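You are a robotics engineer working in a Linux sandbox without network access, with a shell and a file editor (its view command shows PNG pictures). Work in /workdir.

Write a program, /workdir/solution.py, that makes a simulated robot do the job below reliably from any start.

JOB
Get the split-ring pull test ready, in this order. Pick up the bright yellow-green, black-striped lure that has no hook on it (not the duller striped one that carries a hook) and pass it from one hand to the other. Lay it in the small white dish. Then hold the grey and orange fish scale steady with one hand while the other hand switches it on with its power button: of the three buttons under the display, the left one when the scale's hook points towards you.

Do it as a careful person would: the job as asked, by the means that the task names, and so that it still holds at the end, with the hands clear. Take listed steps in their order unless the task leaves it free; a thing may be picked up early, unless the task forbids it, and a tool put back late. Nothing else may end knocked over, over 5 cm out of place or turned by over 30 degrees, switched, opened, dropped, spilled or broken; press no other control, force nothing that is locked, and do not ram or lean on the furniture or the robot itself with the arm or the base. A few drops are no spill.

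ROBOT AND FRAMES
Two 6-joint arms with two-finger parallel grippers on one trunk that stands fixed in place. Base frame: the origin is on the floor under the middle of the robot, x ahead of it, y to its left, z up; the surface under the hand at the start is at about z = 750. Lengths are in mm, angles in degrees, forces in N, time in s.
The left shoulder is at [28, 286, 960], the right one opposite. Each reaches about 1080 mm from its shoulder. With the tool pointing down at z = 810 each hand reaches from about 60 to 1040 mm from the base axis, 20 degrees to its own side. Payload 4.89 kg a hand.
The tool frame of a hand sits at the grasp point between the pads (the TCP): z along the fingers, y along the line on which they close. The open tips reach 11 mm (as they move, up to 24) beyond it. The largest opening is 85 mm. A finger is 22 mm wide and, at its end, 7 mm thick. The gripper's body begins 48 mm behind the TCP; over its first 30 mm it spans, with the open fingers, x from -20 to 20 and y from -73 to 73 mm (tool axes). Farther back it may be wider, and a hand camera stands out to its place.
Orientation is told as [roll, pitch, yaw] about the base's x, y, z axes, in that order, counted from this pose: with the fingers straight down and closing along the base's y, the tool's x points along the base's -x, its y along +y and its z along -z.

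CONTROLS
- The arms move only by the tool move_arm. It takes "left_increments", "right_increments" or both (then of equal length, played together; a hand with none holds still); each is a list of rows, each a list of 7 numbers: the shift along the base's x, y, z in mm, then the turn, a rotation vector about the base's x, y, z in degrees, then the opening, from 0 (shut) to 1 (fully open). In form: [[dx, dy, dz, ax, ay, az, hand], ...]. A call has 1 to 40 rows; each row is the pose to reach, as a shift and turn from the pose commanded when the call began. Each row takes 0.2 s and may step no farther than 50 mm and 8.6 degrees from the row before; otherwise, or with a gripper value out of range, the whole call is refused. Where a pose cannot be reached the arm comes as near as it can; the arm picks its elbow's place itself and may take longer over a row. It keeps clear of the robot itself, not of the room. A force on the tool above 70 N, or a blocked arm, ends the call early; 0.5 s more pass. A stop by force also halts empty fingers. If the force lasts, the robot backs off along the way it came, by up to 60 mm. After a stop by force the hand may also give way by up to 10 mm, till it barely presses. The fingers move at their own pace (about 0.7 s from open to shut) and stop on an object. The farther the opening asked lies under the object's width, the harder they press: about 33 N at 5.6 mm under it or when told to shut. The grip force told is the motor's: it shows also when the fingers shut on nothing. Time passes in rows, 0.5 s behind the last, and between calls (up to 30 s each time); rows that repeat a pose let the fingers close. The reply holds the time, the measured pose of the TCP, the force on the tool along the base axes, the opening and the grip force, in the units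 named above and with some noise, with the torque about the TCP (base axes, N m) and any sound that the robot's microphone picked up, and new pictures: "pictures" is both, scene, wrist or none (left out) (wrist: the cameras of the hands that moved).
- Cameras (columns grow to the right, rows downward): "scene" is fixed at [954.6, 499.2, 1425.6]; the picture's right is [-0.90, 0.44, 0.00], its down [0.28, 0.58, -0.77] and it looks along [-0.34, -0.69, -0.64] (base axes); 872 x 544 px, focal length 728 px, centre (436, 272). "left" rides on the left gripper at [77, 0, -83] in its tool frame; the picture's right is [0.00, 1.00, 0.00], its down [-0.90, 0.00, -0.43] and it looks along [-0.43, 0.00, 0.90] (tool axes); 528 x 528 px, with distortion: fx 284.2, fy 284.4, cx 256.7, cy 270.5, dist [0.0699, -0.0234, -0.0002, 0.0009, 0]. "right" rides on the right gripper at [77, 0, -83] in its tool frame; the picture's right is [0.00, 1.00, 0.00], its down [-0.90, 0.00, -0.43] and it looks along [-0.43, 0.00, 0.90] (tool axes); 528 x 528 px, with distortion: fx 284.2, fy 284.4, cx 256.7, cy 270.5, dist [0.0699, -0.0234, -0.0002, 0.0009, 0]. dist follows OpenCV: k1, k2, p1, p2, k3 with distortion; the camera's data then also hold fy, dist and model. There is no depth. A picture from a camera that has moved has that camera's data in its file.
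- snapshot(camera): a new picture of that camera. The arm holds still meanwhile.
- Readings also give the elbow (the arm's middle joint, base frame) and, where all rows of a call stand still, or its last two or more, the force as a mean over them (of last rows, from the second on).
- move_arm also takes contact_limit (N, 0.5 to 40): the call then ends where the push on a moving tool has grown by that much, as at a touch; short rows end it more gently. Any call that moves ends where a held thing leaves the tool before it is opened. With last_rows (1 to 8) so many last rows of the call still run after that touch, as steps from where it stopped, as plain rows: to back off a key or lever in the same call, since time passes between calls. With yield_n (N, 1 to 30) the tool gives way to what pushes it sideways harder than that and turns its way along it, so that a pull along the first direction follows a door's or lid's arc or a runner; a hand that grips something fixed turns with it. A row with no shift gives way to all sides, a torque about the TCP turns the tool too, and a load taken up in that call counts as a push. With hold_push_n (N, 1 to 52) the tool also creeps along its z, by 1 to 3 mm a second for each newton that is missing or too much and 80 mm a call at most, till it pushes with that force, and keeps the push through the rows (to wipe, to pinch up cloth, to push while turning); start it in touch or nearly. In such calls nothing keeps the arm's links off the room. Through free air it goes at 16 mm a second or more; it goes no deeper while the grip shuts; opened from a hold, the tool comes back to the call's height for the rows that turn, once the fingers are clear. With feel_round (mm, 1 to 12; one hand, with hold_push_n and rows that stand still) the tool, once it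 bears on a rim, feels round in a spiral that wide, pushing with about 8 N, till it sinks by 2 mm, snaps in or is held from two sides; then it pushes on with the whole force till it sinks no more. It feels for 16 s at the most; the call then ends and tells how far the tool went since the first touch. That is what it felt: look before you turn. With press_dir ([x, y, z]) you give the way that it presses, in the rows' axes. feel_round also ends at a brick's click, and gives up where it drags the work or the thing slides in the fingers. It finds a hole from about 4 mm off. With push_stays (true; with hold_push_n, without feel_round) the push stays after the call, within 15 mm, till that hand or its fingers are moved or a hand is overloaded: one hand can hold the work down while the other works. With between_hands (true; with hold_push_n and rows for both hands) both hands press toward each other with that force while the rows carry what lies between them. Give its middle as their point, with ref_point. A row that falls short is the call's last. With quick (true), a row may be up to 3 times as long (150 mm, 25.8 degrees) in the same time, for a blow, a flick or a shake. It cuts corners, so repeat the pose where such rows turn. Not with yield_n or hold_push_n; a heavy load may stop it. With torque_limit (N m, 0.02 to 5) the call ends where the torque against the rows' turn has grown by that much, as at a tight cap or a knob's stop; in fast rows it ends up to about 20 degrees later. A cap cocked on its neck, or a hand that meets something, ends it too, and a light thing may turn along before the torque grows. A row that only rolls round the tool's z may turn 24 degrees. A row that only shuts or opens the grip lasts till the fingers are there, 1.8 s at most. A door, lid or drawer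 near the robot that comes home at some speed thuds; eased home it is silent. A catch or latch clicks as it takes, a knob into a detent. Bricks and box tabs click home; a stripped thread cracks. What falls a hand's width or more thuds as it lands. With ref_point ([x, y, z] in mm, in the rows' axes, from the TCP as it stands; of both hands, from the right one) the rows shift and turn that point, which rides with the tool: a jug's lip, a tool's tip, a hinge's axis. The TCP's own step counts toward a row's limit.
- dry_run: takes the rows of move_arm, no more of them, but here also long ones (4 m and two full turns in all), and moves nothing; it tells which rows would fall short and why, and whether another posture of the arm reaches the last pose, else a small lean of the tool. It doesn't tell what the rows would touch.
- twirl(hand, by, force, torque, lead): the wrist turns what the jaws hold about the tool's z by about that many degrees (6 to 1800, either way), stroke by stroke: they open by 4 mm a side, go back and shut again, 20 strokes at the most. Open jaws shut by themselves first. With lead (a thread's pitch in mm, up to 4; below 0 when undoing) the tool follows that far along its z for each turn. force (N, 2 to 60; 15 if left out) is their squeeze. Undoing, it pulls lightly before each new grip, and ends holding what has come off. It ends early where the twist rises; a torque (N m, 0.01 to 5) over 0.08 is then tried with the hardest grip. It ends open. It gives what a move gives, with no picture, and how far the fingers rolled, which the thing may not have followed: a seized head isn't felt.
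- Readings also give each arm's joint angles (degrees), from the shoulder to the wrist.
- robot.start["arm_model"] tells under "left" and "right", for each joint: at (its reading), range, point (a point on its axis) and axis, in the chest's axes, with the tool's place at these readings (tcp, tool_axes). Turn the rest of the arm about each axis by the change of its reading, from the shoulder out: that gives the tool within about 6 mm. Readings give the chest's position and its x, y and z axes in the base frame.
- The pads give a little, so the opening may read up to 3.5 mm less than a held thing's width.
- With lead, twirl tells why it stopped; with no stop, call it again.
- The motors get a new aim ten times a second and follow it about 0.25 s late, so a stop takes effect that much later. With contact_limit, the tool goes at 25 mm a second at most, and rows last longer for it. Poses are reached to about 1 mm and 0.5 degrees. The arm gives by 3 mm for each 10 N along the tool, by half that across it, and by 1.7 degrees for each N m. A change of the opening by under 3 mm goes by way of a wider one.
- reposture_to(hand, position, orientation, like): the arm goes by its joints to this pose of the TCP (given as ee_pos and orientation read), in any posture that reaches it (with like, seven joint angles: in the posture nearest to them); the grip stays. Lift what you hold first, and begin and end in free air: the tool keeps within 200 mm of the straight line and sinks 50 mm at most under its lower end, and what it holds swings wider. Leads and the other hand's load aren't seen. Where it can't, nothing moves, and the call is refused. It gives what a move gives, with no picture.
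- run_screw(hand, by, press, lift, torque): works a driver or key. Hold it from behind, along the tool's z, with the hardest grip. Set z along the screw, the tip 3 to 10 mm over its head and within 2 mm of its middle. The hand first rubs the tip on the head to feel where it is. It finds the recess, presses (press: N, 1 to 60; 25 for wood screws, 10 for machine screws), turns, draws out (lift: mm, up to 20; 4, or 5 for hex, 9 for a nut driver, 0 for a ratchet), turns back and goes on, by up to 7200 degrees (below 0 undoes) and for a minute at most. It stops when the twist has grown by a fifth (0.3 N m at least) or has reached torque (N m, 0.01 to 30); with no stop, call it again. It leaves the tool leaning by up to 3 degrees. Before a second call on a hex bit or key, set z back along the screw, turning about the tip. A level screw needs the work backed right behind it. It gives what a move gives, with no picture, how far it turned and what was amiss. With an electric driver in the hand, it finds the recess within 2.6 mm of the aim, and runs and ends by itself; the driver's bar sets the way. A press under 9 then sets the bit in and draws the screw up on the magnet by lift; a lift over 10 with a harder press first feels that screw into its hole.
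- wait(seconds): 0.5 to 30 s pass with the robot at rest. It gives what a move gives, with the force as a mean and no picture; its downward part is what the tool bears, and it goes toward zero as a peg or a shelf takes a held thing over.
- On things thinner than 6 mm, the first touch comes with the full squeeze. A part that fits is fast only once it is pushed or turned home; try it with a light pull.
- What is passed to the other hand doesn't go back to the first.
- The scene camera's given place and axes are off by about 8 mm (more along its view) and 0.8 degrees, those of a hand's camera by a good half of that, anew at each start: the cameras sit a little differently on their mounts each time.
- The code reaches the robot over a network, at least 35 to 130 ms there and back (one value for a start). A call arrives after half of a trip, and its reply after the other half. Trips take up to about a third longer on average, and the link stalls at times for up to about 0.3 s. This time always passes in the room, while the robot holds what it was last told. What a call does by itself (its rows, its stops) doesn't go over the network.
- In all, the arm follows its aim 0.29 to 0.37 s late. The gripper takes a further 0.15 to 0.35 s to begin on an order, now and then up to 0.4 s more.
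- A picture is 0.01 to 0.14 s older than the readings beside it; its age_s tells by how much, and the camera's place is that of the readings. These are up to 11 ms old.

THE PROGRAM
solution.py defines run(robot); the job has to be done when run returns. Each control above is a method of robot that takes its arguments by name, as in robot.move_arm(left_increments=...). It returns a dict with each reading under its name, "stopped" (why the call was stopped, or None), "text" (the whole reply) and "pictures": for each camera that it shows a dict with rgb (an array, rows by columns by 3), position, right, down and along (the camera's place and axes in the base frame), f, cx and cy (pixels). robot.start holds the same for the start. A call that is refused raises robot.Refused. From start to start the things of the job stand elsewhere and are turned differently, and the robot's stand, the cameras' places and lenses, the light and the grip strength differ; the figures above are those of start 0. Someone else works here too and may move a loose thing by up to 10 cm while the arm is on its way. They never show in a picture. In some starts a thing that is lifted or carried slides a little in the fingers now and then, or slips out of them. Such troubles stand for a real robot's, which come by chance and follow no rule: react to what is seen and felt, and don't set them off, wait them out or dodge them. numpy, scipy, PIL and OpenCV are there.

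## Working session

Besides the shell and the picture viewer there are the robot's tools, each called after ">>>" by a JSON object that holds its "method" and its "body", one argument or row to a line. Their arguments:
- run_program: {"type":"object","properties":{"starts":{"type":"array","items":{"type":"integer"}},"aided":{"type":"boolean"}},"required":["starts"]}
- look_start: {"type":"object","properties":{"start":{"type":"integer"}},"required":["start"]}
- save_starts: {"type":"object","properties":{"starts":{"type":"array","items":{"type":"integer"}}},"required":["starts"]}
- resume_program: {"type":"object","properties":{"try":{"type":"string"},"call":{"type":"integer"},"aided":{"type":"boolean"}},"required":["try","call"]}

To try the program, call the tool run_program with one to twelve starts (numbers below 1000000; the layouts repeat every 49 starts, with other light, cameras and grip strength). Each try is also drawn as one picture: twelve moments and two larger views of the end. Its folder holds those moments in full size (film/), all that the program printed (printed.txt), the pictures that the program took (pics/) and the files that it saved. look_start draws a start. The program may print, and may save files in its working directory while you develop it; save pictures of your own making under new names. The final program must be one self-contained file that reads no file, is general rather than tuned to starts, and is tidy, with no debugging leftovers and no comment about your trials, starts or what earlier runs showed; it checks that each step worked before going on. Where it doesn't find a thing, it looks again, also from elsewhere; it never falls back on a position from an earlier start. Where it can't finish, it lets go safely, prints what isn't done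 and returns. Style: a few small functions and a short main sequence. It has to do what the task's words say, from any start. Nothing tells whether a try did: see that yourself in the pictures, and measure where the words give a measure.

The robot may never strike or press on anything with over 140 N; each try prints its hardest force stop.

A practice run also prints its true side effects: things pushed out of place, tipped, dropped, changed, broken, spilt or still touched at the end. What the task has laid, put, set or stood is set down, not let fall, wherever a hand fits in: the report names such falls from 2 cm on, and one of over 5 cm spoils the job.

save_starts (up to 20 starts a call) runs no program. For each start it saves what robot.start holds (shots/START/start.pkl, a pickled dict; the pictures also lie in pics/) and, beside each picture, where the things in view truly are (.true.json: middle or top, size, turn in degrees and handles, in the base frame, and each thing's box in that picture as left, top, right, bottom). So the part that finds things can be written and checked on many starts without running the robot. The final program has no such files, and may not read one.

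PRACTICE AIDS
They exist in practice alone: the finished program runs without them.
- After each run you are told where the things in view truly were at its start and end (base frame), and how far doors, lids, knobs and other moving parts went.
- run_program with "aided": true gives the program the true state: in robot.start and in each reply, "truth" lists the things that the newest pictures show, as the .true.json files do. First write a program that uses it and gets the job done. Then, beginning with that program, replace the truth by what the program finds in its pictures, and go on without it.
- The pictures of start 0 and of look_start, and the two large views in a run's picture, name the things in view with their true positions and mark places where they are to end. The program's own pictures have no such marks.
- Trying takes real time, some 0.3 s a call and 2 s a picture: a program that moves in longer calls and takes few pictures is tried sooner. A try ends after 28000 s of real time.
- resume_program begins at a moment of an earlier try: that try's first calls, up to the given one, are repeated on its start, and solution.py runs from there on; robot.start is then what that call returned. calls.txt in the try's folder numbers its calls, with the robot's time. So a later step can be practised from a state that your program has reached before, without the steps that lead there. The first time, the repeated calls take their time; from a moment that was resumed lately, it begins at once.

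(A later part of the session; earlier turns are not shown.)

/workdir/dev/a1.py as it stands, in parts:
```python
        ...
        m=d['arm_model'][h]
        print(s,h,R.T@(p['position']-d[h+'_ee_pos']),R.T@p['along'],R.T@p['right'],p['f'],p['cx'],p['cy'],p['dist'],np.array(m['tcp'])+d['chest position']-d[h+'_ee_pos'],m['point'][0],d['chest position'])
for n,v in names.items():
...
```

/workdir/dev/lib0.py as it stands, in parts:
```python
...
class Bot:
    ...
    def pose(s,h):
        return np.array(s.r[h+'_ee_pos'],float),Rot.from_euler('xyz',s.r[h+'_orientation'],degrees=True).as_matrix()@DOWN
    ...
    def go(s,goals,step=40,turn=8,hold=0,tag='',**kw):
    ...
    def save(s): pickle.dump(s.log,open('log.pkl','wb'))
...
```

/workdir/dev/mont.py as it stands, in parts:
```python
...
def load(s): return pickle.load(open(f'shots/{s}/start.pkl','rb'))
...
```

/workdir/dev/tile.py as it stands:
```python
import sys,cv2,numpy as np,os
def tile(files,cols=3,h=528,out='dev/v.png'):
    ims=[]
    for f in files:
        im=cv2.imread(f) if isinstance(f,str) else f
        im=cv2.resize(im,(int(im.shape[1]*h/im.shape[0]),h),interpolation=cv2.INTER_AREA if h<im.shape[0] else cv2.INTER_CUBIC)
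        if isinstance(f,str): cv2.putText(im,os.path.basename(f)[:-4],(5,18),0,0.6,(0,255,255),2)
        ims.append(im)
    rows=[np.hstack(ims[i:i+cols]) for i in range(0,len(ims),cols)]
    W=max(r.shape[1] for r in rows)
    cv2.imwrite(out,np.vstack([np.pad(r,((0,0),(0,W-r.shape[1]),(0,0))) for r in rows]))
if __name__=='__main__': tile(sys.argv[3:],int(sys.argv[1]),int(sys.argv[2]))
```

View /workdir/dev/v1.png

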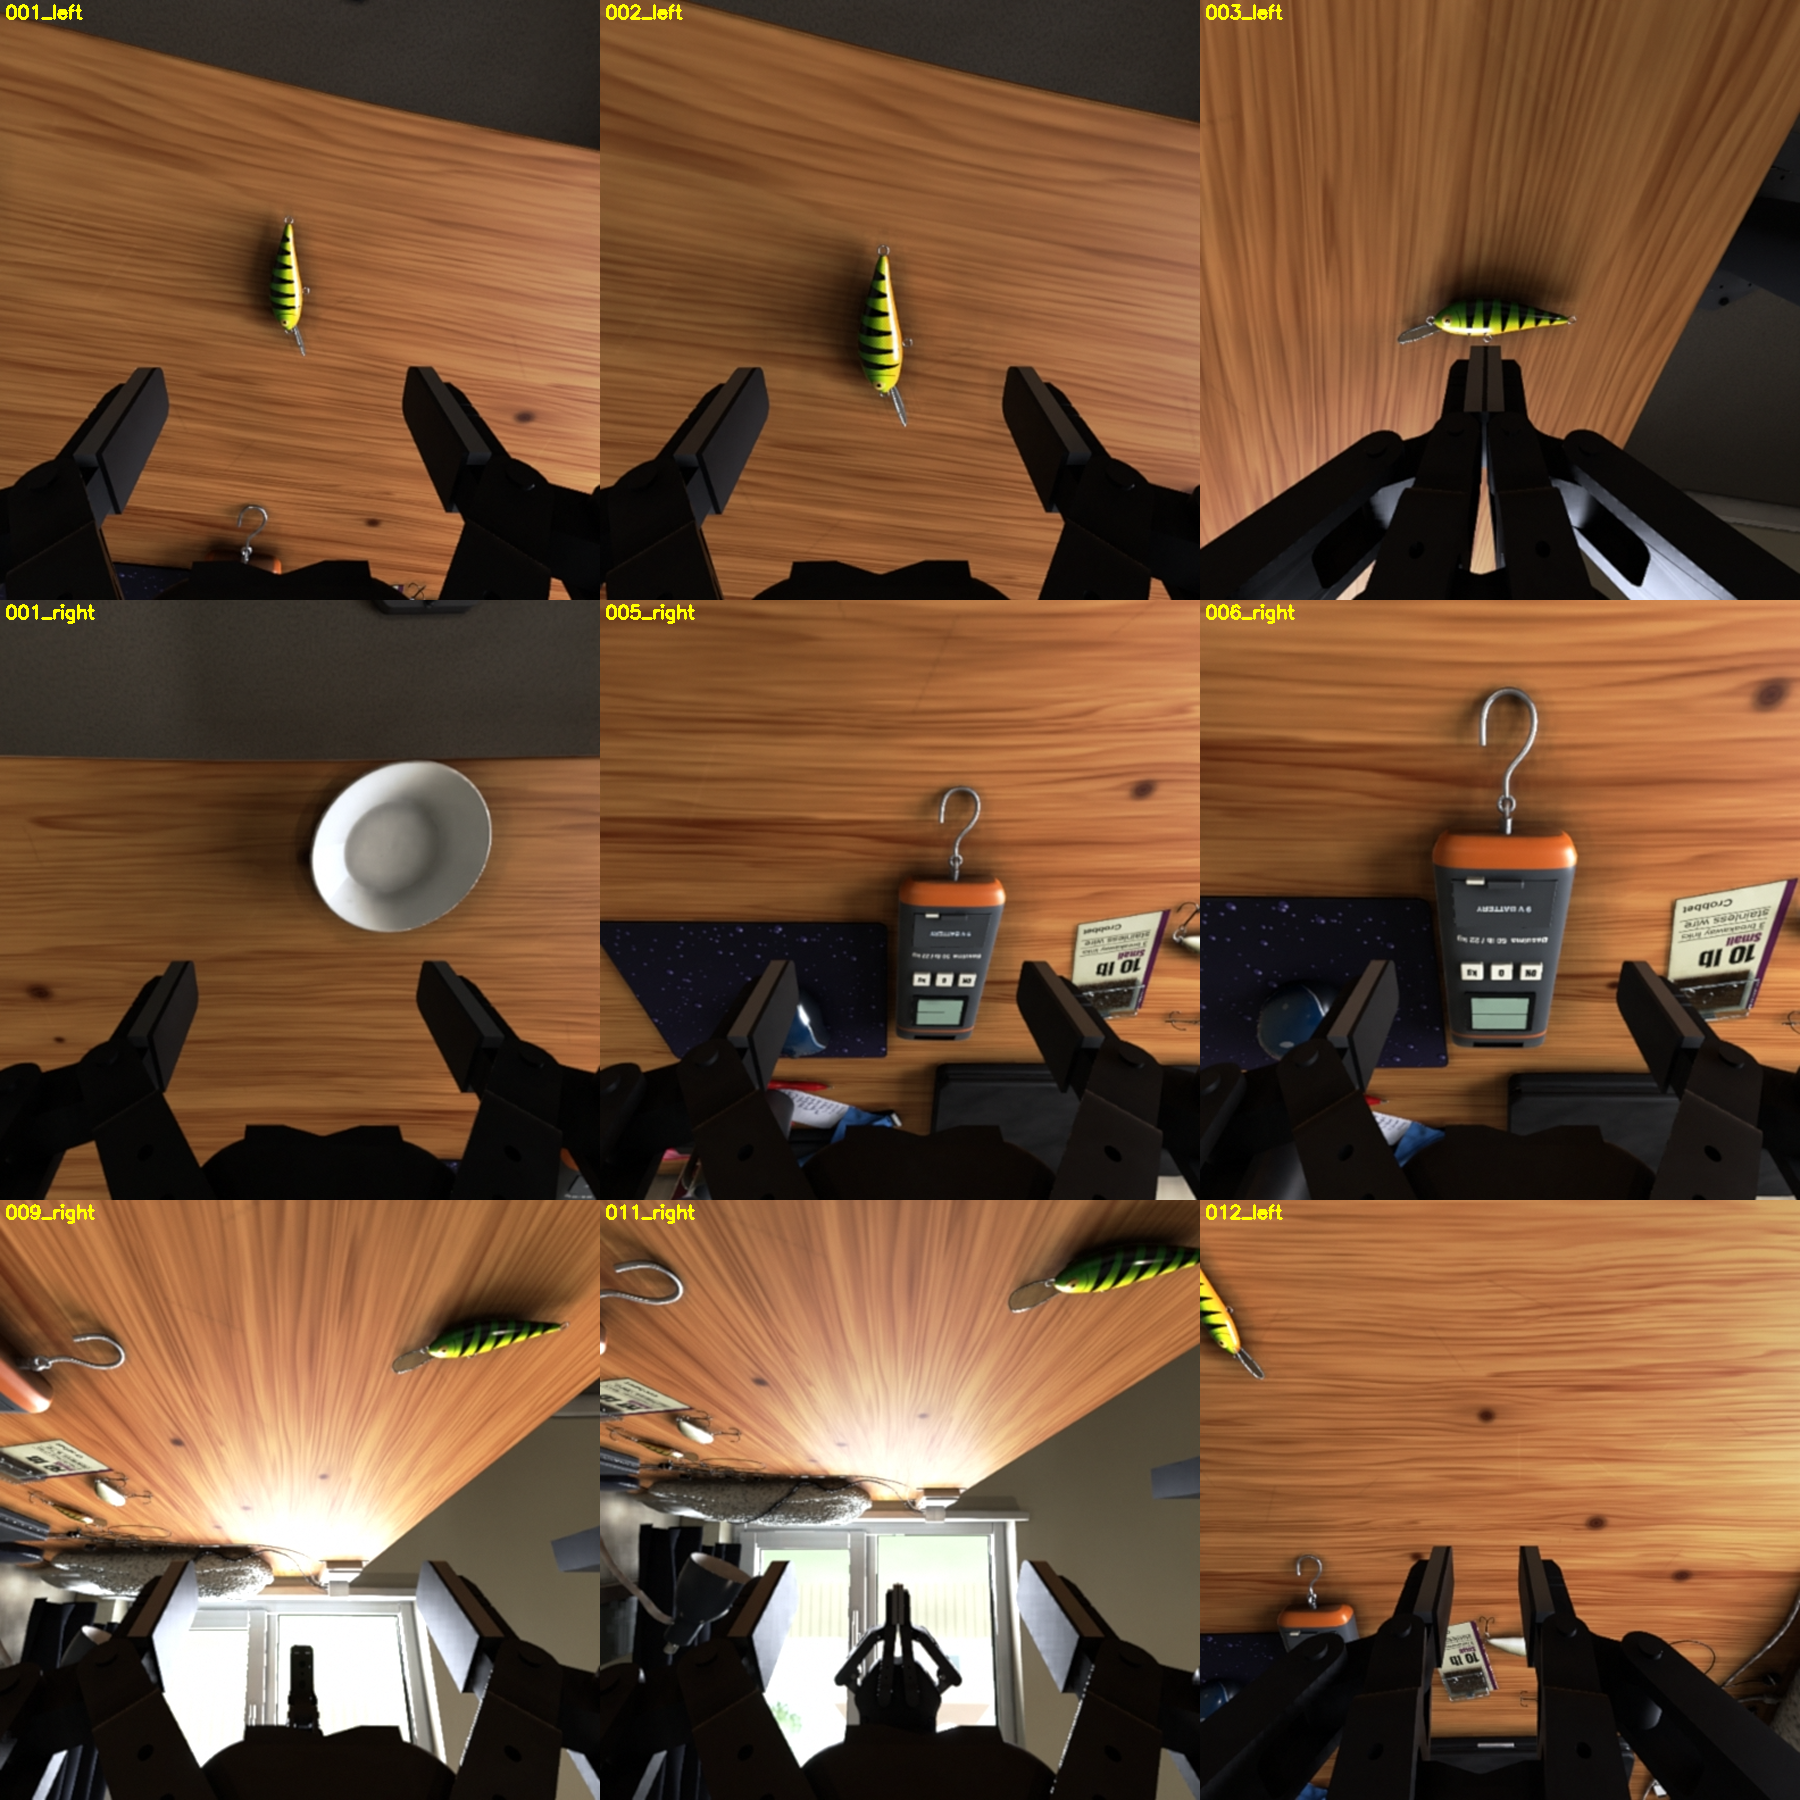

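View /workdir/dev/v.png

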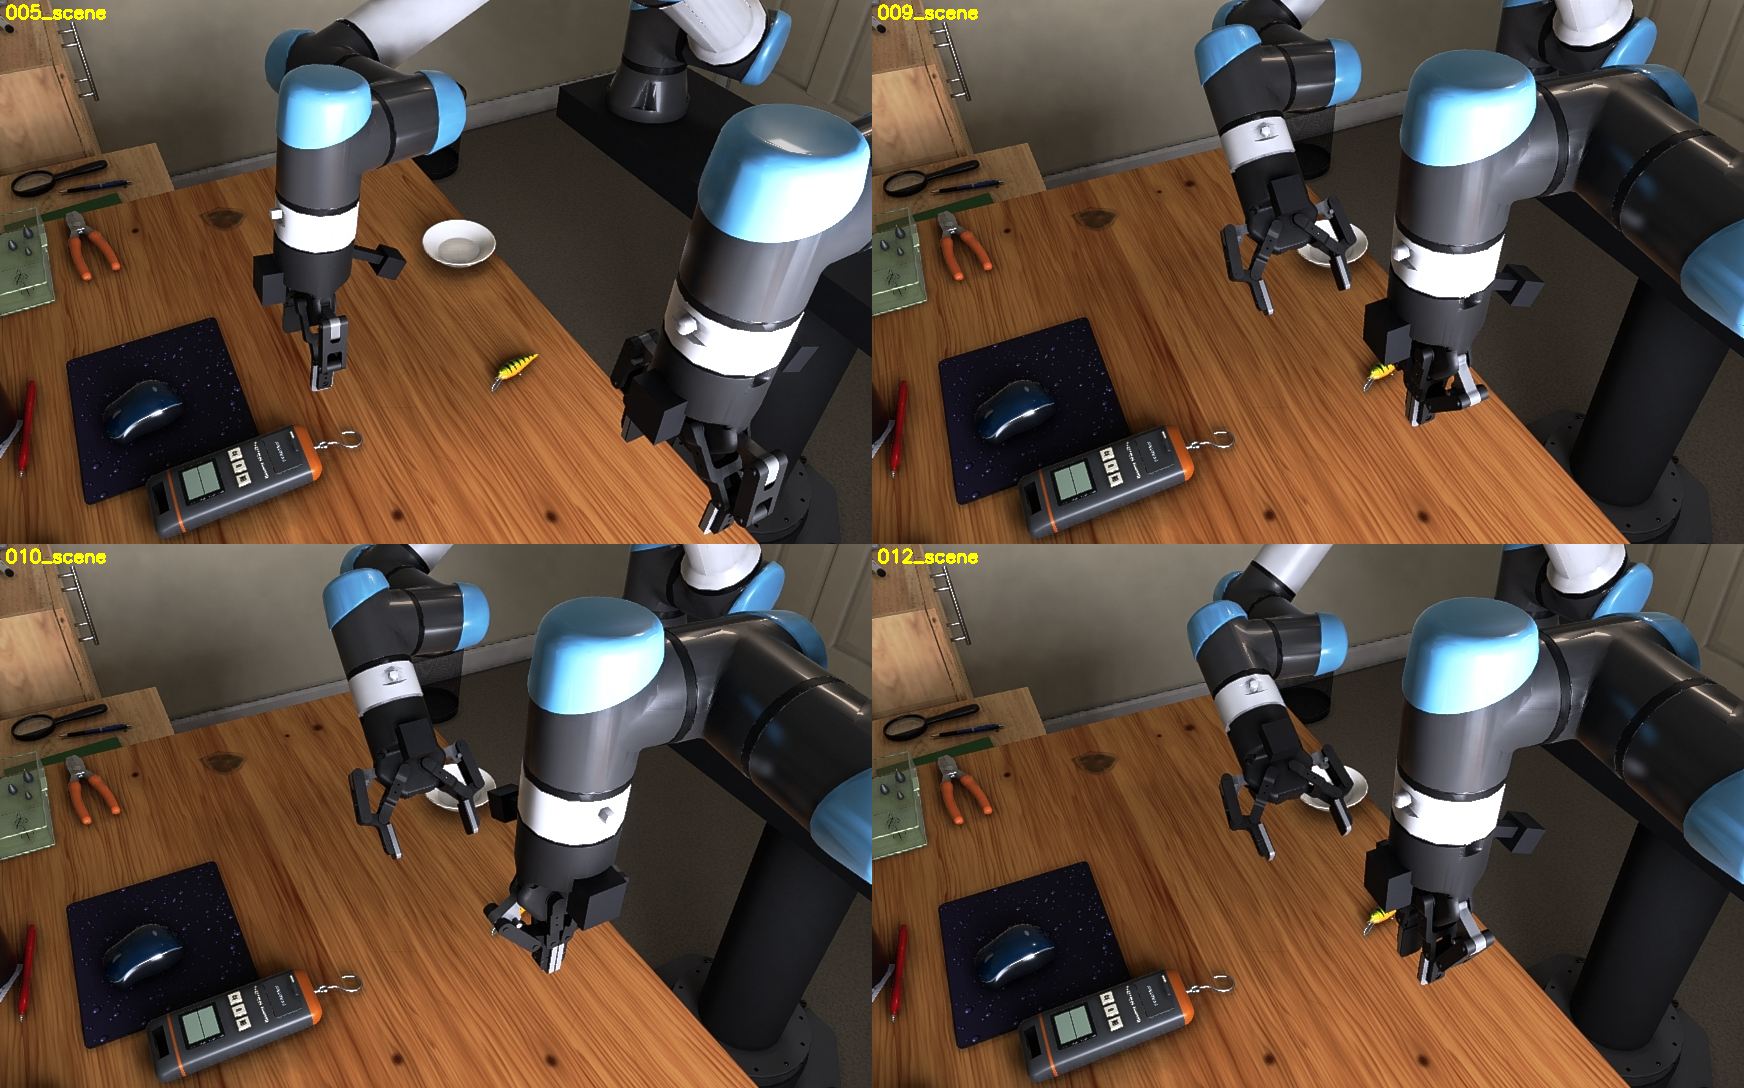

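```bash
cd /workdir; cat > dev/geo.py <<'E'
import numpy as np,cv2,json
def loadpic(f):
    p=json.load(open(f+'.json')); p={k:(np.array(v,float) if isinstance(v,list) else v) for k,v in p.items()}
    p['rgb']=cv2.imread(f+'.png')[:,:,::-1].copy(); return p
def project(p,P):
    d=np.asarray(P,float)-p['position']; z=d@p['along']; x=d@p['right']/z; y=d@p['down']/z
    if 'dist' in p:
        k1,k2,p1,p2,k3=p['dist']; r=x*x+y*y; g=1+r*(k1+r*(k2+r*k3))
        x,y=x*g+2*p1*x*y+p2*(r+2*x*x),y*g+p1*(r+2*y*y)+2*p2*x*y
    return np.stack([p['cx']+p['f']*x,p['cy']+p.get('fy',p['f'])*y],-1)
def plan(p,o,eu,ev,ur,vr,res):
    u,v=np.meshgrid(np.arange(*ur,res),np.arange(*vr,res))
    P=np.array(o)+u[...,None]*np.array(eu)+v[...,None]*np.array(ev)
    m=project(p,P).astype(np.float32)
    return cv2.remap(p['rgb'],m[...,0],m[...,1],cv2.INTER_CUBIC)
def grid(im,ur,vr,res,st=10):
    im=im.copy(); o=im.copy()
    for u in range(int(np.ceil(ur[0]/st))*st,int(ur[1]),st):
        x=int(round((u-ur[0])/res)); cv2.line(o,(x,0),(x,im.shape[0]),(0,255,255),1); cv2.putText(im,str(u),(x+2,12),0,0.4,(255,255,255),1)
    for v in range(int(np.ceil(vr[0]/st))*st,int(vr[1]),st):
        y=int(round((v-vr[0])/res)); cv2.line(o,(0,y),(im.shape[1],y),(0,255,255),1); cv2.putText(im,str(v),(2,y-2),0,0.4,(255,255,255),1)
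    return cv2.addWeighted(im,0.7,o,0.3,0)
E
cat > dev/a2.py <<'E'
import sys; sys.path.insert(0,'dev')
from geo import *
P='runs/004_start0/pics/'
out=[]
a=np.radians(11); eu=[np.cos(a),np.sin(a),0]; ev=[np.sin(a),-np.cos(a),0]
for f in ['002_left','003_left']:
    out.append(grid(plan(loadpic(P+f),[603,8,756.5],eu,ev,(-60,60),(-25,25),0.15),(-60,60),(-25,25),0.15))
top=np.hstack(out)
a=np.radians(-0.7); eu=[np.cos(a),np.sin(a),0]; ev=[np.sin(a),-np.cos(a),0]
b=grid(plan(loadpic(P+'006_right'),[955,15,779],eu,ev,(-100,100),(-45,45),0.25),(-100,100),(-45,45),0.25)
c=grid(plan(loadpic(P+'000_scene'),[955,15,779],eu,ev,(-100,100),(-45,45),0.25),(-100,100),(-45,45),0.25)
mid=np.hstack([b,c])
p=loadpic(P+'005_scene')
a=np.radians(10); ez=np.array([np.sin(a),0,-np.cos(a)]); ex=np.array([-np.cos(a),0,-np.sin(a)])
g1=grid(plan(p,[850.1,-19.3,879.3],ex,ez,(-100,100),(-170,30),0.25),(-100,100),(-170,30),0.25)
g2=grid(plan(loadpic(P+'011_right'),[699.9,200.7,950.3],[1,0,0],[0,0,-1],(-100,100),(-170,30),0.25),(-100,100),(-170,30),0.25)
bot=np.hstack([g1,g2]); bot=(255*(bot/255.)**0.6).astype(np.uint8)
cv2.imwrite('dev/v.png',np.vstack([top[:,:1600],mid,bot])[:,:,::-1])
E
python3 dev/a2.py
```

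```text
(no output)
```

View /workdir/dev/v.png

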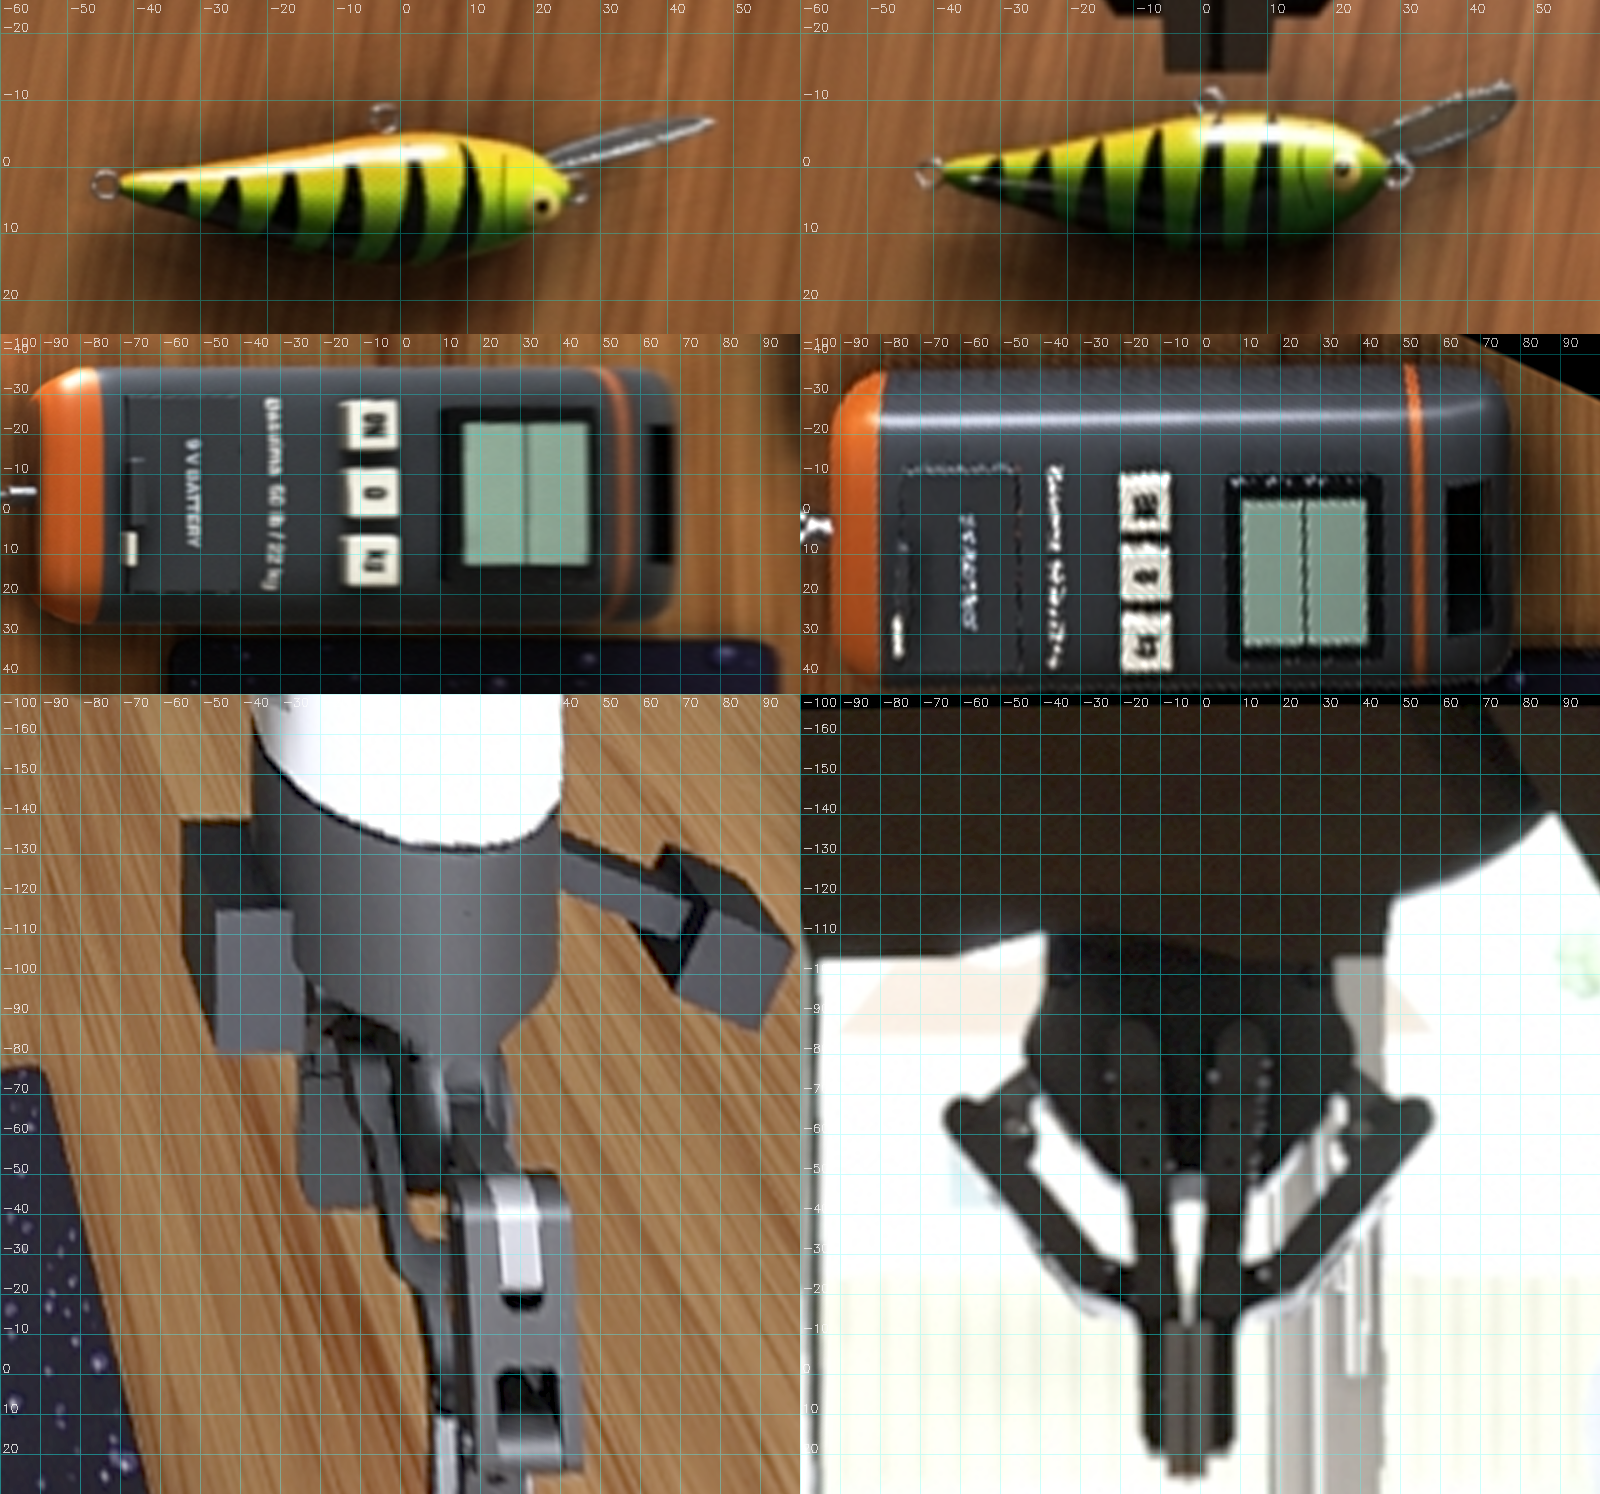

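```bash
cd /workdir; cat > dev/kin.py <<'E'
import numpy as np,pickle,json
from scipy.spatial.transform import Rotation as Rot
DOWN=np.diag([-1.,1,-1])
def rot(axis,deg):
    a=np.array(axis,float); return Rot.from_rotvec(a/np.linalg.norm(a)*np.radians(deg)).as_matrix()
def aim(yaw=0,tilt=0,roll=0):
    return rot([0,0,1],yaw)@rot([0,1,0],-tilt)@DOWN@rot([0,0,1],roll)
SIDE={'left':1,'right':-1}
def arm(h,p,R):
    s=SIDE[h]; base=np.array([60,420*s,960.]); W=p-242*R[:,2]; d=W-base
    psi=np.arctan2(d[1],d[0])+s*np.arcsin(134/np.hypot(d[0],d[1]))
    lift=np.array([-np.sin(psi),np.cos(psi),0]); n=np.cross(R[:,2],lift); sing=np.linalg.norm(n); n/=sing
    w2=W-100*n; w1=w2+s*127*lift
    e=w1+s*7*lift-base; dist=np.linalg.norm(e)
    q7=s*np.degrees(np.arctan2(n@R[:,1],-n@R[:,0]))
    a=(434**2-383.4**2+dist**2)/(2*dist); hh=np.sqrt(max(434**2-a*a,0)); eh=e/dist; up=np.cross(eh,lift)
    elbow=base+a*eh+hh*up
    return dict(spare=817.3-dist,q7=q7,psi=np.degrees(psi),sing=np.degrees(np.arcsin(min(sing,1))),W=W,w2=w2,w1=w1,n=n,lift=lift,elbow=elbow)
def tipz(g): return 24-13*(g/85)**2.4
def spheres(h,p,R,g):
    S=[]; t=tipz(g)
    def line(a,b,r,n):
        for f in np.linspace(0,1,n): S.append([*(np.array(a)*(1-f)+np.array(b)*f),r])
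    ky=62+11*g/85; kz=-63+0*g
    for sg in (-1,1):
        for x in (-7,0,7):
            line([x,sg*(g/2+3.5),t-4],[x,sg*(g/2+3.5),t-10],4.5,2)
        for x in (-5,5): line([x,sg*(g/2+6),t-11],[x,sg*(g/2+8),t-42],7,5)
        for x in (-7,7): line([x,sg*(g/2+22),t-45],[x,sg*(ky-7),kz-12*g/85],8,5)
        for x in (-12,12): line([x,sg*(g/2+10),t-48],[x,sg*14,-72],8,5)
    for y in(-22,0,22): S.append([0,y,-70,22])
    line([0,0,-105],[0,0,-265],40,9)
    for y in(-12,12):
        for z in(-98,-117): S.append([-48,y,z,15])
    S.append([83,0,-97,18]); line([40,0,-125],[70,0,-108],7,3)
    S=np.array(S); S[:,:3]=S[:,:3]@R.T+p
    k=arm(h,p,R); A=[]
    def cap(a,b,r,n):
        for f in np.linspace(0,1,n): A.append([*(a*(1-f)+b*f),r])
    cap(k['W'],k['w2']-25*k['n'],43,5); cap(k['w2'],k['w1']+SIDE[h]*25*k['lift'],43,5); cap(k['w1'],k['elbow'],42,10)
    return np.vstack([S,A]),k
def clear(A,B):
    return (np.linalg.norm(A[:,None,:3]-B[None,:,:3],axis=2)-A[:,None,3]-B[None,:,3]).min()
def layouts():
    out=[]
    for s in range(49):
        T={}
        for c in ['scene','left','right']:
            for t in json.load(open(f'shots/{s}/pics/000_{c}.true.json'))['things']: T[t['name']]=t
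        out.append(T)
    return out
if __name__=='__main__':
    d=pickle.load(open('shots/0/start.pkl','rb')); P=np.array(d['arm_model']['left']['point'])
    print(np.linalg.norm(P[3]-P[1]), np.linalg.norm(P[4]-P[3]), np.sqrt(np.linalg.norm(P[3]-P[1])**2-131**2))
    for r in pickle.load(open('runs/004_start0/log.pkl','rb')):
        for h in SIDE:
            R=Rot.from_euler('xyz',r[h+'_orientation'],degrees=True).as_matrix()@DOWN
            k=arm(h,np.array(r[h+'_ee_pos']),R); print(h,r[h+'_joint angles'],round(k['psi'],1),round(k['q7'],1),round(k['spare'],1),np.round(k['elbow']),r[h+'_elbow'])
E
python3 dev/kin.py
```

```text
444.7492214720561 392.07639561697664 425.0186701781464
left [25.9, 34.3, 0.0, 88.6, 123.0, 89.9, 36.8] -25.9 -36.8 232.1 [ 287.  310. 1313.] [272.3, 309.3, 1310.8]
right [-0.7, 14.7, 0.0, 114.4, 129.1, 90.0, -0.7] -0.7 0.7 373.9 [ 183. -422. 1376.] [168.7, -415.9, 1370.2]
left [25.8, 38.9, 0.0, 91.0, 130.0, 90.0, 36.7] -25.9 -36.8 244.5 [ 312.  298. 1292.] [298.1, 298.7, 1293.5]
right [-0.7, 14.7, 0.0, 114.4, 129.1, 90.0, -0.7] -0.7 0.7 373.7 [ 183. -422. 1376.] [168.7, -415.9, 1370.2]
left [25.8, 37.3, 0.0, 90.5, 127.8, 90.0, 126.9] -25.8 -126.8 241.6 [ 303.  302. 1300.] [290.5, 298.7, 1298.8]
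right [-0.7, 14.7, 0.0, 114.4, 129.1, 90.0, -0.7] -0.7 0.7 373.7 [ 183. -422. 1376.] [168.7, -415.9, 1370.2]
left [-1.4, 18.5, 0.0, 97.4, 116.0, 89.8, -1.2] 1.5 1.2 277.7 [ 207.  424. 1368.] [196.0, 416.9, 1363.5]
right [19.1, 57.3, 0.0, 45.6, 112.2, 93.3, 18.7] 19.1 -18.7 63.7 [ 407. -300. 1191.] [392.6, -293.2, 1189.6]
left [-1.5, 18.6, 0.0, 97.4, 116.1, 89.9, -1.1] 1.5 1.1 277.6 [ 208.  424. 1368.] [196.3, 416.5, 1361.5]
right [20.2, 73.3, 0.0, 19.6, 102.5, 93.5, 19.8] 20.2 -19.8 12.5 [ 450. -277. 1085.] [440.6, -276.0, 1079.9]
left [-1.4, 18.6, 0.0, 97.4, 116.1, 89.9, -1.1] 1.5 1.1 277.5 [ 208.  424. 1368.] [196.3, 416.5, 1361.5]
right [12.6, 30.6, 0.0, 79.7, 110.7, 89.9, 12.6] 12.5 -12.5 190.0 [ 281. -371. 1330.] [270.1, -367.1, 1327.6]
left [7.7, 27.8, 0.0, 83.6, 111.4, 90.0, 7.6] -7.7 -7.6 208.1 [ 267.  392. 1340.] [254.6, 389.3, 1335.9]
right [8.4, 37.3, 0.0, 90.3, 136.4, 46.0, -77.9] 8.4 77.8 240.7 [ 327. -380. 1300.] [314.5, -374.9, 1296.5]
left [7.4, 27.9, 0.0, 83.5, 111.2, 89.8, 97.4] -7.4 -97.4 207.6 [ 268.  393. 1340.] [254.0, 385.5, 1336.9]
right [8.4, 37.3, 0.0, 90.4, 136.4, 45.9, -77.8] 8.4 77.8 240.9 [ 328. -381. 1299.] [314.6, -377.0, 1298.0]
left [7.4, 27.9, 0.0, 83.5, 111.2, 89.8, 97.3] -7.4 -97.3 207.5 [ 268.  393. 1340.] [254.0, 385.5, 1336.9]
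right [5.1, 40.5, 0.0, 94.1, 143.2, 30.9, -80.0] 5.0 80.2 259.8 [ 348. -395. 1284.] [335.1, -389.3, 1284.2]
left [7.5, 27.7, 0.0, 84.0, 112.0, 89.9, 7.4] -7.5 -7.4 209.8 [ 267.  393. 1341.] [254.7, 386.7, 1332.4]
right [5.0, 40.5, 0.0, 94.1, 143.2, 30.8, -80.0] 5.0 80.1 260.0 [ 348. -395. 1284.] [333.6, -389.4, 1283.5]
```

```bash
cd /workdir; sed -i 's/q7=s\*np.degrees/q7=-s*np.degrees/; s/434\*\*2/425**2/g; s/383.4\*\*2/392**2/; s/817.3-dist/817-dist/' dev/kin.py; cat > dev/search.py <<'E'
import sys; sys.path.insert(0,'dev')
from kin import *
import itertools
from scipy.optimize import differential_evolution
def config(C,yaw,holder,x,ug=-68):
    th,az,tilt,roll,g=x
    presser='left' if holder=='right' else 'right'; s=SIDE[presser]
    F=rot([0,0,1],yaw)
    Rh=aim(yaw,th); G=C+F@[ug,0,0]; G[2]=764
    ph=G-Rh[:,2]*(tipz(66)-6)
    Rp=aim(yaw-s*az,tilt,s*roll); B=C+F@[-6.5,19,0]; B[2]=779
    cs=np.array([[a,b*(g/2+5),tipz(g)] for a in(-11,11) for b in(-1,1)])@Rp.T
    lo=cs[:,2].min(); c=cs[cs[:,2]<lo+1].mean(0)
    if g>10 and abs(Rp[2,1])<0.05:
        cs=cs[cs[:,2]<lo+5]; c=cs[np.argmin(cs@F[:,0])]
    pp=B-c
    A,kh=spheres(holder,ph,Rh,66); Bs,kp=spheres(presser,pp,Rp,g)
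    far=Bs[np.linalg.norm(Bs[:,:3]-B,axis=1)>45]; fl=(far[:,2]-far[:,3]).min()-765
    fa=A[np.linalg.norm(A[:,:3]-G,axis=1)>90]; fh=(fa[:,2]-fa[:,3]).min()-770
    return clear(A,Bs),kh['spare'],kp['spare'],fl,fh
if __name__=='__main__':
  L=layouts()
  for s in [0,5,13,21,17,32,28,15,4,2,44]:
    T=L[s]; C=np.array(T['fish scale']['centre']); yaw=T['fish scale']['yaw']+90
    for holder in ['right','left']:
        def cost(x):
            c,a,b,fl,fh=config(C,yaw,holder,[*x,0]); return -min(c,a+8,b+8,fl+5,fh+5)
        r=differential_evolution(cost,[(-10,40),(10,110),(10,70),(-180,180)],maxiter=25,popsize=10,seed=1,polish=False)
        print(s,C[:2],yaw,holder,np.round(r.x),np.round(config(C,yaw,holder,[*r.x,0])),flush=True)
E
time python3 dev/search.py
```

```text
0 [955.  15.] -1.0 right [29. 78. 39. 98.] [36. 86. 28. 31. 31.]
0 [955.  15.] -1.0 left [ 32.  80.  48. 113.] [ 28. 114.  20.  26.  23.]
5 [905. -85.] -1.0 right [ 29.  92.  51. 149.] [ 35. 180.  28.  30.  31.]
5 [905. -85.] -1.0 left [ 29. 100.  40. 108.] [37. 92. 31. 31. 31.]
13 [1005.  -35.] -1.0 right [ 34.  64.  59. -47.] [24. 78. 16. 20. 20.]
13 [1005.  -35.] -1.0 left [ 36.  68.  44. 129.] [18. 52. 10. 31. 14.]
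21 [1005.  -85.] -1.0 right [ 36.  58.  60. 149.] [ 17. 106.  10.  20.  14.]
21 [1005.  -85.] -1.0 left [ 35.  73.  46. 120.] [22. 23. 14. 28. 17.]
17 [1044.  -55.] -21.0 right [40. 28. 51.  2.] [ -3.  21. -11.  17.   5.]
17 [1044.  -55.] -21.0 left [ 37.  73.  55. 115.] [16. 32.  8. 21. 12.]
32 [1033.   11.] 2.0 right [ 35.  62.  59. -44.] [22. 39. 14. 18. 17.]
32 [1033.   11.] 2.0 left [ 39.  59.  59. -18.] [ 5. 50. -3.  1.  9.]
28 [1032.  -48.] 8.0 right [ 36.  59.  59. -41.] [20. 76. 12. 15. 15.]
28 [1032.  -48.] 8.0 left [ 40.  61.  54. -14.] [10. 10.  3. 11.  6.]
15 [1001.    8.] -16.0 right [ 34.  58.  60. -42.] [18. 30. 10. 14. 19.]
15 [1001.    8.] -16.0 left [ 35.  77.  52. 111.] [22. 92. 14. 22. 17.]
4 [999.  77.] 3.0 right [30. 75. 44. 99.] [32. 24. 25. 27. 29.]
4 [999.  77.] 3.0 left [40. 56. 51. -7.] [  8. 111.   1.  17.   6.]
2 [929.   0.] 25.0 right [ 26. 110.  46. 173.] [ 42. 131.  58.  37.  37.]
2 [929.   0.] 25.0 left [ 36.  70.  44. 131.] [20. 73. 14. 31. 15.]
44 [966.  -6.] -25.0 right [ 35.  60.  65. 141.] [21. 46. 13. 17. 16.]
44 [966.  -6.] -25.0 left [ 29. 102.  50.  47.] [ 33. 105.  24.  28.  30.]
real	2m39.371s
user	2m26.842s
sys	0m12.168s
```

```bash
cd /workdir; cat dev/lib0.py > solution.py; sed -n '/^SIDE=/,/^def layouts/p' dev/kin.py | head -n -1 >> solution.py; cat >> solution.py <<'E'
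def run(robot):
    b=Bot(robot)
    C=np.array([880,-20,850.]); yaw=0; th=30
    Rh=aim(yaw,th); G=C+[-68,0,0]; ph=G-Rh[:,2]*(tipz(66)-6)
    b.go({'right':(ph,Rh,66/85)},hold=2)
    A,_=spheres('right',ph,Rh,66)
    B=C+[-6.5,19,15]
    rng=np.random.default_rng(0)
    for roll in (180,110,-45):
      for az in (50,70,90):
        tilt=50
        Rp=aim(-az,tilt,roll); 
        cs=np.array([[a,c*5,24] for a in(-11,11) for c in(-1,1)])@Rp.T; c=cs[cs[:,2]<cs[:,2].min()+1].mean(0)
        pp=B-c
        p0,R0=b.pose('left')
        k=arm('left',pp,Rp)
        if az==50:
            mid=aim(-az,30,roll/2); b.go({'left':(pp+[0,120,80],mid,0)}); b.go({'left':(pp+[0,120,80],Rp,0)},hold=2)
            p0,R0=b.pose('left')
        w=Rot.from_matrix(Rp@R0.T).as_rotvec(degrees=True)
        offs=[np.array([0,120,80.]),np.array([40,0,0.])]+[np.array([x,0,0.]) for x in range(35,-60,-5)]
        rows=[[*map(float,pp+o-p0),*map(float,w),0] for o in offs]
        r=robot.dry_run(left_increments=rows)
        print(roll,az,'q7',round(k['q7']),[int(clear(A,spheres('left',pp+o,Rp,0)[0])) for o in offs]); print('   ',r['text'])
    b.go({'left':([750,250,950],aim(0,0,0),0),'right':([750,-200,950],aim(),0)})
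    # close look at the fingertips
    b.go({'left':([750,30,900],aim(90,0,0),0),'right':([750,-30,905],aim(90,45),1)},pictures='wrist',hold=2)
    b.go({'left':([750,30,900],aim(0,0,0),0)},hold=2); b.r=robot.snapshot(camera='right'); print(b.r.keys())
    b.save()
E
```

```text
(no output)
```

>>> {"method": "run_program", "body": {
  "starts": [0]
}}

```text
start 0: the program ran to its end; ended at 32 s after 20 calls; force stops 0; side effects: none; picture: runs/005_start0/film.png
truly, at the start (base frame, mm): lime lure middle [603.0, 8.0, 756.0], turned -169.0 degrees; trinket dish middle [554.0, -232.0, 762.0], turned 150.0 degrees; fish scale middle [955.0, 15.0, 764.0], turned -91.0 degrees; scale power button middle [949.0, 33.0, 780.0], slid to -0.0 (shut 0.0, open 2.0); scale hook middle [831.0, 17.0, 757.0], turned to -0.1 degrees (shut -100.0, open 100.0); load stem middle [868.0, 16.0, 764.0], slid to -0.0 (shut -1.0, open 6.0); treble hook middle [908.0, 196.0, 757.0], turned 175.0 degrees; treble hook middle [900.0, 246.0, 757.0], turned 170.0 degrees; battery lid catch middle [886.0, 1.0, 778.0], turned to -0.0 degrees (shut 0.0, open 30.0); battery lid middle [900.0, 16.0, 778.0], turned to -0.0 degrees (shut 0.0, open 120.0); shad lure middle [934.0, 231.0, 757.0], turned -99.0 degrees; scale zero button middle [948.0, 15.0, 780.0], slid to -0.0 (shut 0.0, open 2.0); scale unit button middle [948.0, -2.0, 780.0], slid to -0.0 (shut 0.0, open 2.0); small link pack middle [967.0, 166.0, 754.0], turned -77.0 degrees
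truly, at the end (base frame, mm): lime lure middle [603.0, 8.0, 756.0], turned -169.0 degrees; trinket dish middle [554.0, -232.0, 762.0], turned 150.0 degrees; fish scale middle [955.0, 15.0, 764.0], turned -91.0 degrees; scale power button middle [949.0, 33.0, 780.0], slid to -0.0 (shut 0.0, open 2.0); scale hook middle [831.0, 17.0, 757.0], turned to -0.1 degrees (shut -100.0, open 100.0); scale ring middle [857.0, 16.0, 764.0], turned to 15.1 degrees (shut -100.0, open 100.0); load stem middle [868.0, 16.0, 764.0], slid to -0.0 (shut -1.0, open 6.0); battery lid catch middle [886.0, 1.0, 778.0], turned to -0.0 degrees (shut 0.0, open 30.0); battery lid middle [900.0, 16.0, 778.0], turned to -0.0 degrees (shut 0.0, open 120.0); scale zero button middle [948.0, 15.0, 780.0], slid to -0.0 (shut 0.0, open 2.0); scale unit button middle [948.0, -2.0, 780.0], slid to -0.0 (shut 0.0, open 2.0); treble hook middle [908.0, 196.0, 757.0], turned 175.0 degrees; split ring middle [922.0, 195.0, 756.0], turned 175.0 degrees; treble hook middle [900.0, 246.0, 757.0], turned 170.0 degrees; small link pack middle [967.0, 166.0, 754.0], turned -77.0 degrees; shad lure middle [934.0, 231.0, 757.0], turned -99.0 degrees
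truly, parts that move: scale power button slides from 0 (shut) to 2 (open) mm: -0 at the start, -0 to -0 on the way, -0 at the end; scale hook turns from -100 (shut) to 100 (open) degrees: -0.1 at the start, -0.1 to -0.1 on the way, -0.1 at the end; load stem slides from -1 (shut) to 6 (open) mm: -0 at the start, -0 to -0 on the way, -0 at the end; battery lid catch turns from 0 (shut) to 30 (open) degrees: -0 at the start, -0 to -0 on the way, -0 at the end; battery lid turns from 0 (shut) to 120 (open) degrees: -0 at the start, -0 to -0 on the way, -0 at the end; scale zero button slides from 0 (shut) to 2 (open) mm: -0 at the start, -0 to -0 on the way, -0 at the end; scale unit button slides from 0 (shut) to 2 (open) mm: -0 at the start, -0 to -0 on the way, -0 at the end; scroll wheel turns from 0 (shut) to 360 (open) degrees: 0 at the start, 0 to 0 on the way, 0 at the end
mm and 76.0 degrees; another posture of the arm reaches the last pose)
--  t 13.3 stopped None
   left [871.5 134.5 966.5] err [-0.3  0.  -0.4] [ 0.1 -0.1  0.1] gap 0.1 F [-0.4, 0.5, -0.8] q [4.6, 42.3, 0.0, 68.0, 132.5, 69.3, -96.2]
--  t 16.0 stopped None
   left [871.7 134.8 967.1] err [-0.1  0.3  0.2] [-0.1  0.1 -0.1] gap 0.1 F [-0.6, 0.0, 0.4] q [0.7, 42.4, 0.0, 80.5, 160.7, 54.4, -146.8]
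110 50 q7 -138 [114, 21, 17, 13, 9, 5, 2, -1, -4, -6, -6, -5, -4, -3, -2, -2, -3, -6, -11, -13, -15]
    every row is in reach
110 70 q7 -161 [113, 52, 47, 44, 39, 35, 31, 27, 24, 20, 17, 15, 13, 11, 11, 11, 9, 5, 1, -2, -7]
    every row is in reach
110 90 q7 169 [112, 81, 76, 71, 67, 62, 58, 53, 49, 45, 41, 37, 33, 29, 26, 22, 18, 13, 9, 5, 2]
    left hand would fall short: row 1, 2, 3, 4, 5, 6, 7, 8, 9, 10, 11, 12, 13, 14, 15, 16, 17, 18, 19, 20, 21 (row 1: joint 6 at its end (1 is at the shoulder); short by 4.0 mm and 18.0 degrees; another posture of the arm reaches the last pose)
--  t 20.6 stopped None
   left [869.8 130.  969.5] err [ 0.2 -0.2  0.4] [ 0.1 -0.   0.1] gap 0.1 F [0.2, 0.5, -0.5] q [4.9, 42.1, 0.0, 67.8, 132.1, 69.4, -18.4]
--  t 22.5 stopped None
   left [869.4 130.5 968.5] err [-0.2  0.3 -0.6] [ 0.  -0.1 -0.3] gap 0.1 F [0.1, 0.2, -0.5] q [1.1, 42.1, 0.0, 80.7, 160.9, 54.6, 8.4]
-45 50 q7 17 [109, -6, -6, -6, -7, -8, -8, -7, -5, -3, 0, -3, -5, -6, -8, -10, -10, -14, -17, -20, -23]
    every row is in reach
-45 70 q7 -6 [109, 39, 37, 35, 33, 31, 27, 23, 20, 16, 13, 11, 9, 7, 5, 4, 3, 0, -3, -5, -9]
    every row is in reach
-45 90 q7 -35 [109, 64, 60, 56, 52, 48, 45, 41, 38, 34, 32, 28, 25, 22, 20, 15, 11, 7, 2, -1, -4]
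    every row is in reach
--  t 25.1 stopped None
   left [749.3 249.2 949.7] err [-0.7 -0.8 -0.3] [-0.4 -0.2  0.1] gap 0.1 F [0.6, -0.4, 0.1] q [2.9, 32.1, 0.0, 77.1, 109.4, 89.6, 3.0]
   right [ 750.8 -198.1  949.4] err [ 0.8  1.9 -0.6] [ 0.  -0.1  0.1] gap 0.2 F [0.4, -0.6, 0.4] q [7.2, 34.3, 0.0, 73.5, 107.9, 90.0, 7.1]
--  t 28.8 stopped None
   left [751.3  32.8 900.1] err [1.3 2.8 0.1] [-1.6 -0.1 -0.2] gap 0.1 F [-2.7, 10.1, -0.5] q [19.1, 45.5, 0.0, 61.9, 108.0, 88.5, 108.9]
   right [751.8 -34.1 906.7] err [ 1.8 -4.1  1.7] [1.6 0.3 0.1] gap 85.5 F [2.9, -10.0, 0.1] q [6.2, 41.9, 0.0, 81.3, 129.3, 43.7, -81.1]
--  t 32.4 stopped None
   left [749.3  28.1 900.6] err [-0.7 -1.9  0.6] [ 0.3 -1.2  0.2] gap 0.1 F [-0.2, -0.2, 0.5] q [20.1, 45.6, 0.0, 61.8, 108.4, 90.7, 20.3]
dict_keys(['stopped', 'text', 'taken', 'pictures'])
```

```bash
cd /workdir; head -12 runs/005_start0/printed.txt | cut -c1-330; cat > dev/a3.py <<'E'
import sys; sys.path.insert(0,'dev')
from kin import *
r=pickle.load(open('runs/005_start0/log.pkl','rb'))[-2]
S={}
for h,g in(('left',0),('right',85)):
    R=Rot.from_euler('xyz',r[h+'_orientation'],degrees=True).as_matrix()@DOWN; p=np.array(r[h+'_ee_pos'])
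    S[h]=(spheres(h,p,R,g)[0],p,R); print(r[h+'_force'],r[h+'_moment'])
A,B=S['left'][0],S['right'][0]
D=np.linalg.norm(A[:,None,:3]-B[None,:,:3],axis=2)-A[:,None,3]-B[None,:,3]; i,j=np.unravel_index(D.argmin(),D.shape)
print(D.min(),S['left'][2].T@(A[i,:3]-S['left'][1]),S['right'][2].T@(B[j,:3]-S['right'][1]))
E
python3 dev/a3.py; P=runs/005_start0; ls $P/pics; python3 dev/tile.py 3 600 $P/pics/0[1-9]*.png $P/film/10* 
```

```text
--  t 3.2 stopped None
   right [805.5 -21.2 859. ] err [-1.  -1.2 -0.5] [ 0.1 -0.1  0.2] gap 66.1 F [-0.7, 0.2, -0.6] q [22.1, 48.2, 0.0, 76.3, 152.8, 100.8, 19.3]
--  t 7.5 stopped None
   left [865.2 128.3 969.4] err [-1.   0.6  0.5] [ 0.1  0.1 -0.1] gap 0.1 F [0.3, -0.2, 0.1] q [5.1, 41.6, 0.0, 68.7, 132.4, 69.4, -131.0]
--  t 9.7 stopped None
   left [866.6 126.1 968.8] err [ 0.4 -1.6 -0.1] [-11.7  24.9  31.9] gap 0.1 F [0.1, 0.7, 0.0] q [4.1, 40.4, 0.0, 78.3, 152.9, 65.4, -175.3]
180 50 q7 153 [98, 24, 20, 16, 12, 7, 4, 0, -3, -8, -12, -15, -18, -18, -18, -19, -21, -22, -26, -26, -23]
    left hand would fall short: row 1, 2, 3, 4, 5, 6, 7, 8, 9, 10, 11, 12, 13, 14, 15, 16, 17, 18, 19, 20, 21 (row 1: joint 6 at its end (1 is at the shoulder); short by 3.0 mm and 42.0 degrees; another posture of the arm reaches the last pose)
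180 70 q7 129 [107, 36, 33, 29, 25, 20, 16, 12, 8, 3, 0, -4, -7, -11, -12, -9, -9, -11, -14, -17, -17]
    left hand would fall short: row 1, 2, 3, 4, 5, 6, 7, 8, 9, 10, 11, 12, 13, 14, 15, 16, 17, 18, 19, 20, 21 (row 1: joint 6 at its end (1 is at the shoulder); short by 5.0 mm and 58.0 degrees; another posture of the arm reaches the last pose)
180 90 q7 100 [107, 59, 55, 50, 46, 42, 38, 34, 30, 26, 22, 18, 14, 10, 6, 2, 0, -5, -9, -12, -13]
    left hand would fall short: row 1, 2, 3, 4, 5, 6, 7, 8, 9, 10, 11, 12, 13, 14, 15, 16, 17, 18, 19, 20, 21 (row 1: joint 6 at its end (1 is at the shoulder); short by 9.0 mm and 76.0 degrees; another posture of the arm reaches the last pose)
[-2.7, 10.1, -0.5] [-0.91, -0.24, -0.16]
[2.9, -10.0, 0.1] [0.89, 0.27, 0.02]
-4.377305911122004 [ 8.30000000e+01  1.13555581e-14 -9.70000000e+01] [-48.  12. -98.]
000_left.json
000_left.png
000_right.json
000_right.png
000_scene.json
000_scene.png
021_left.json
021_left.png
021_right.json
021_right.png
024_right.json
024_right.png
```

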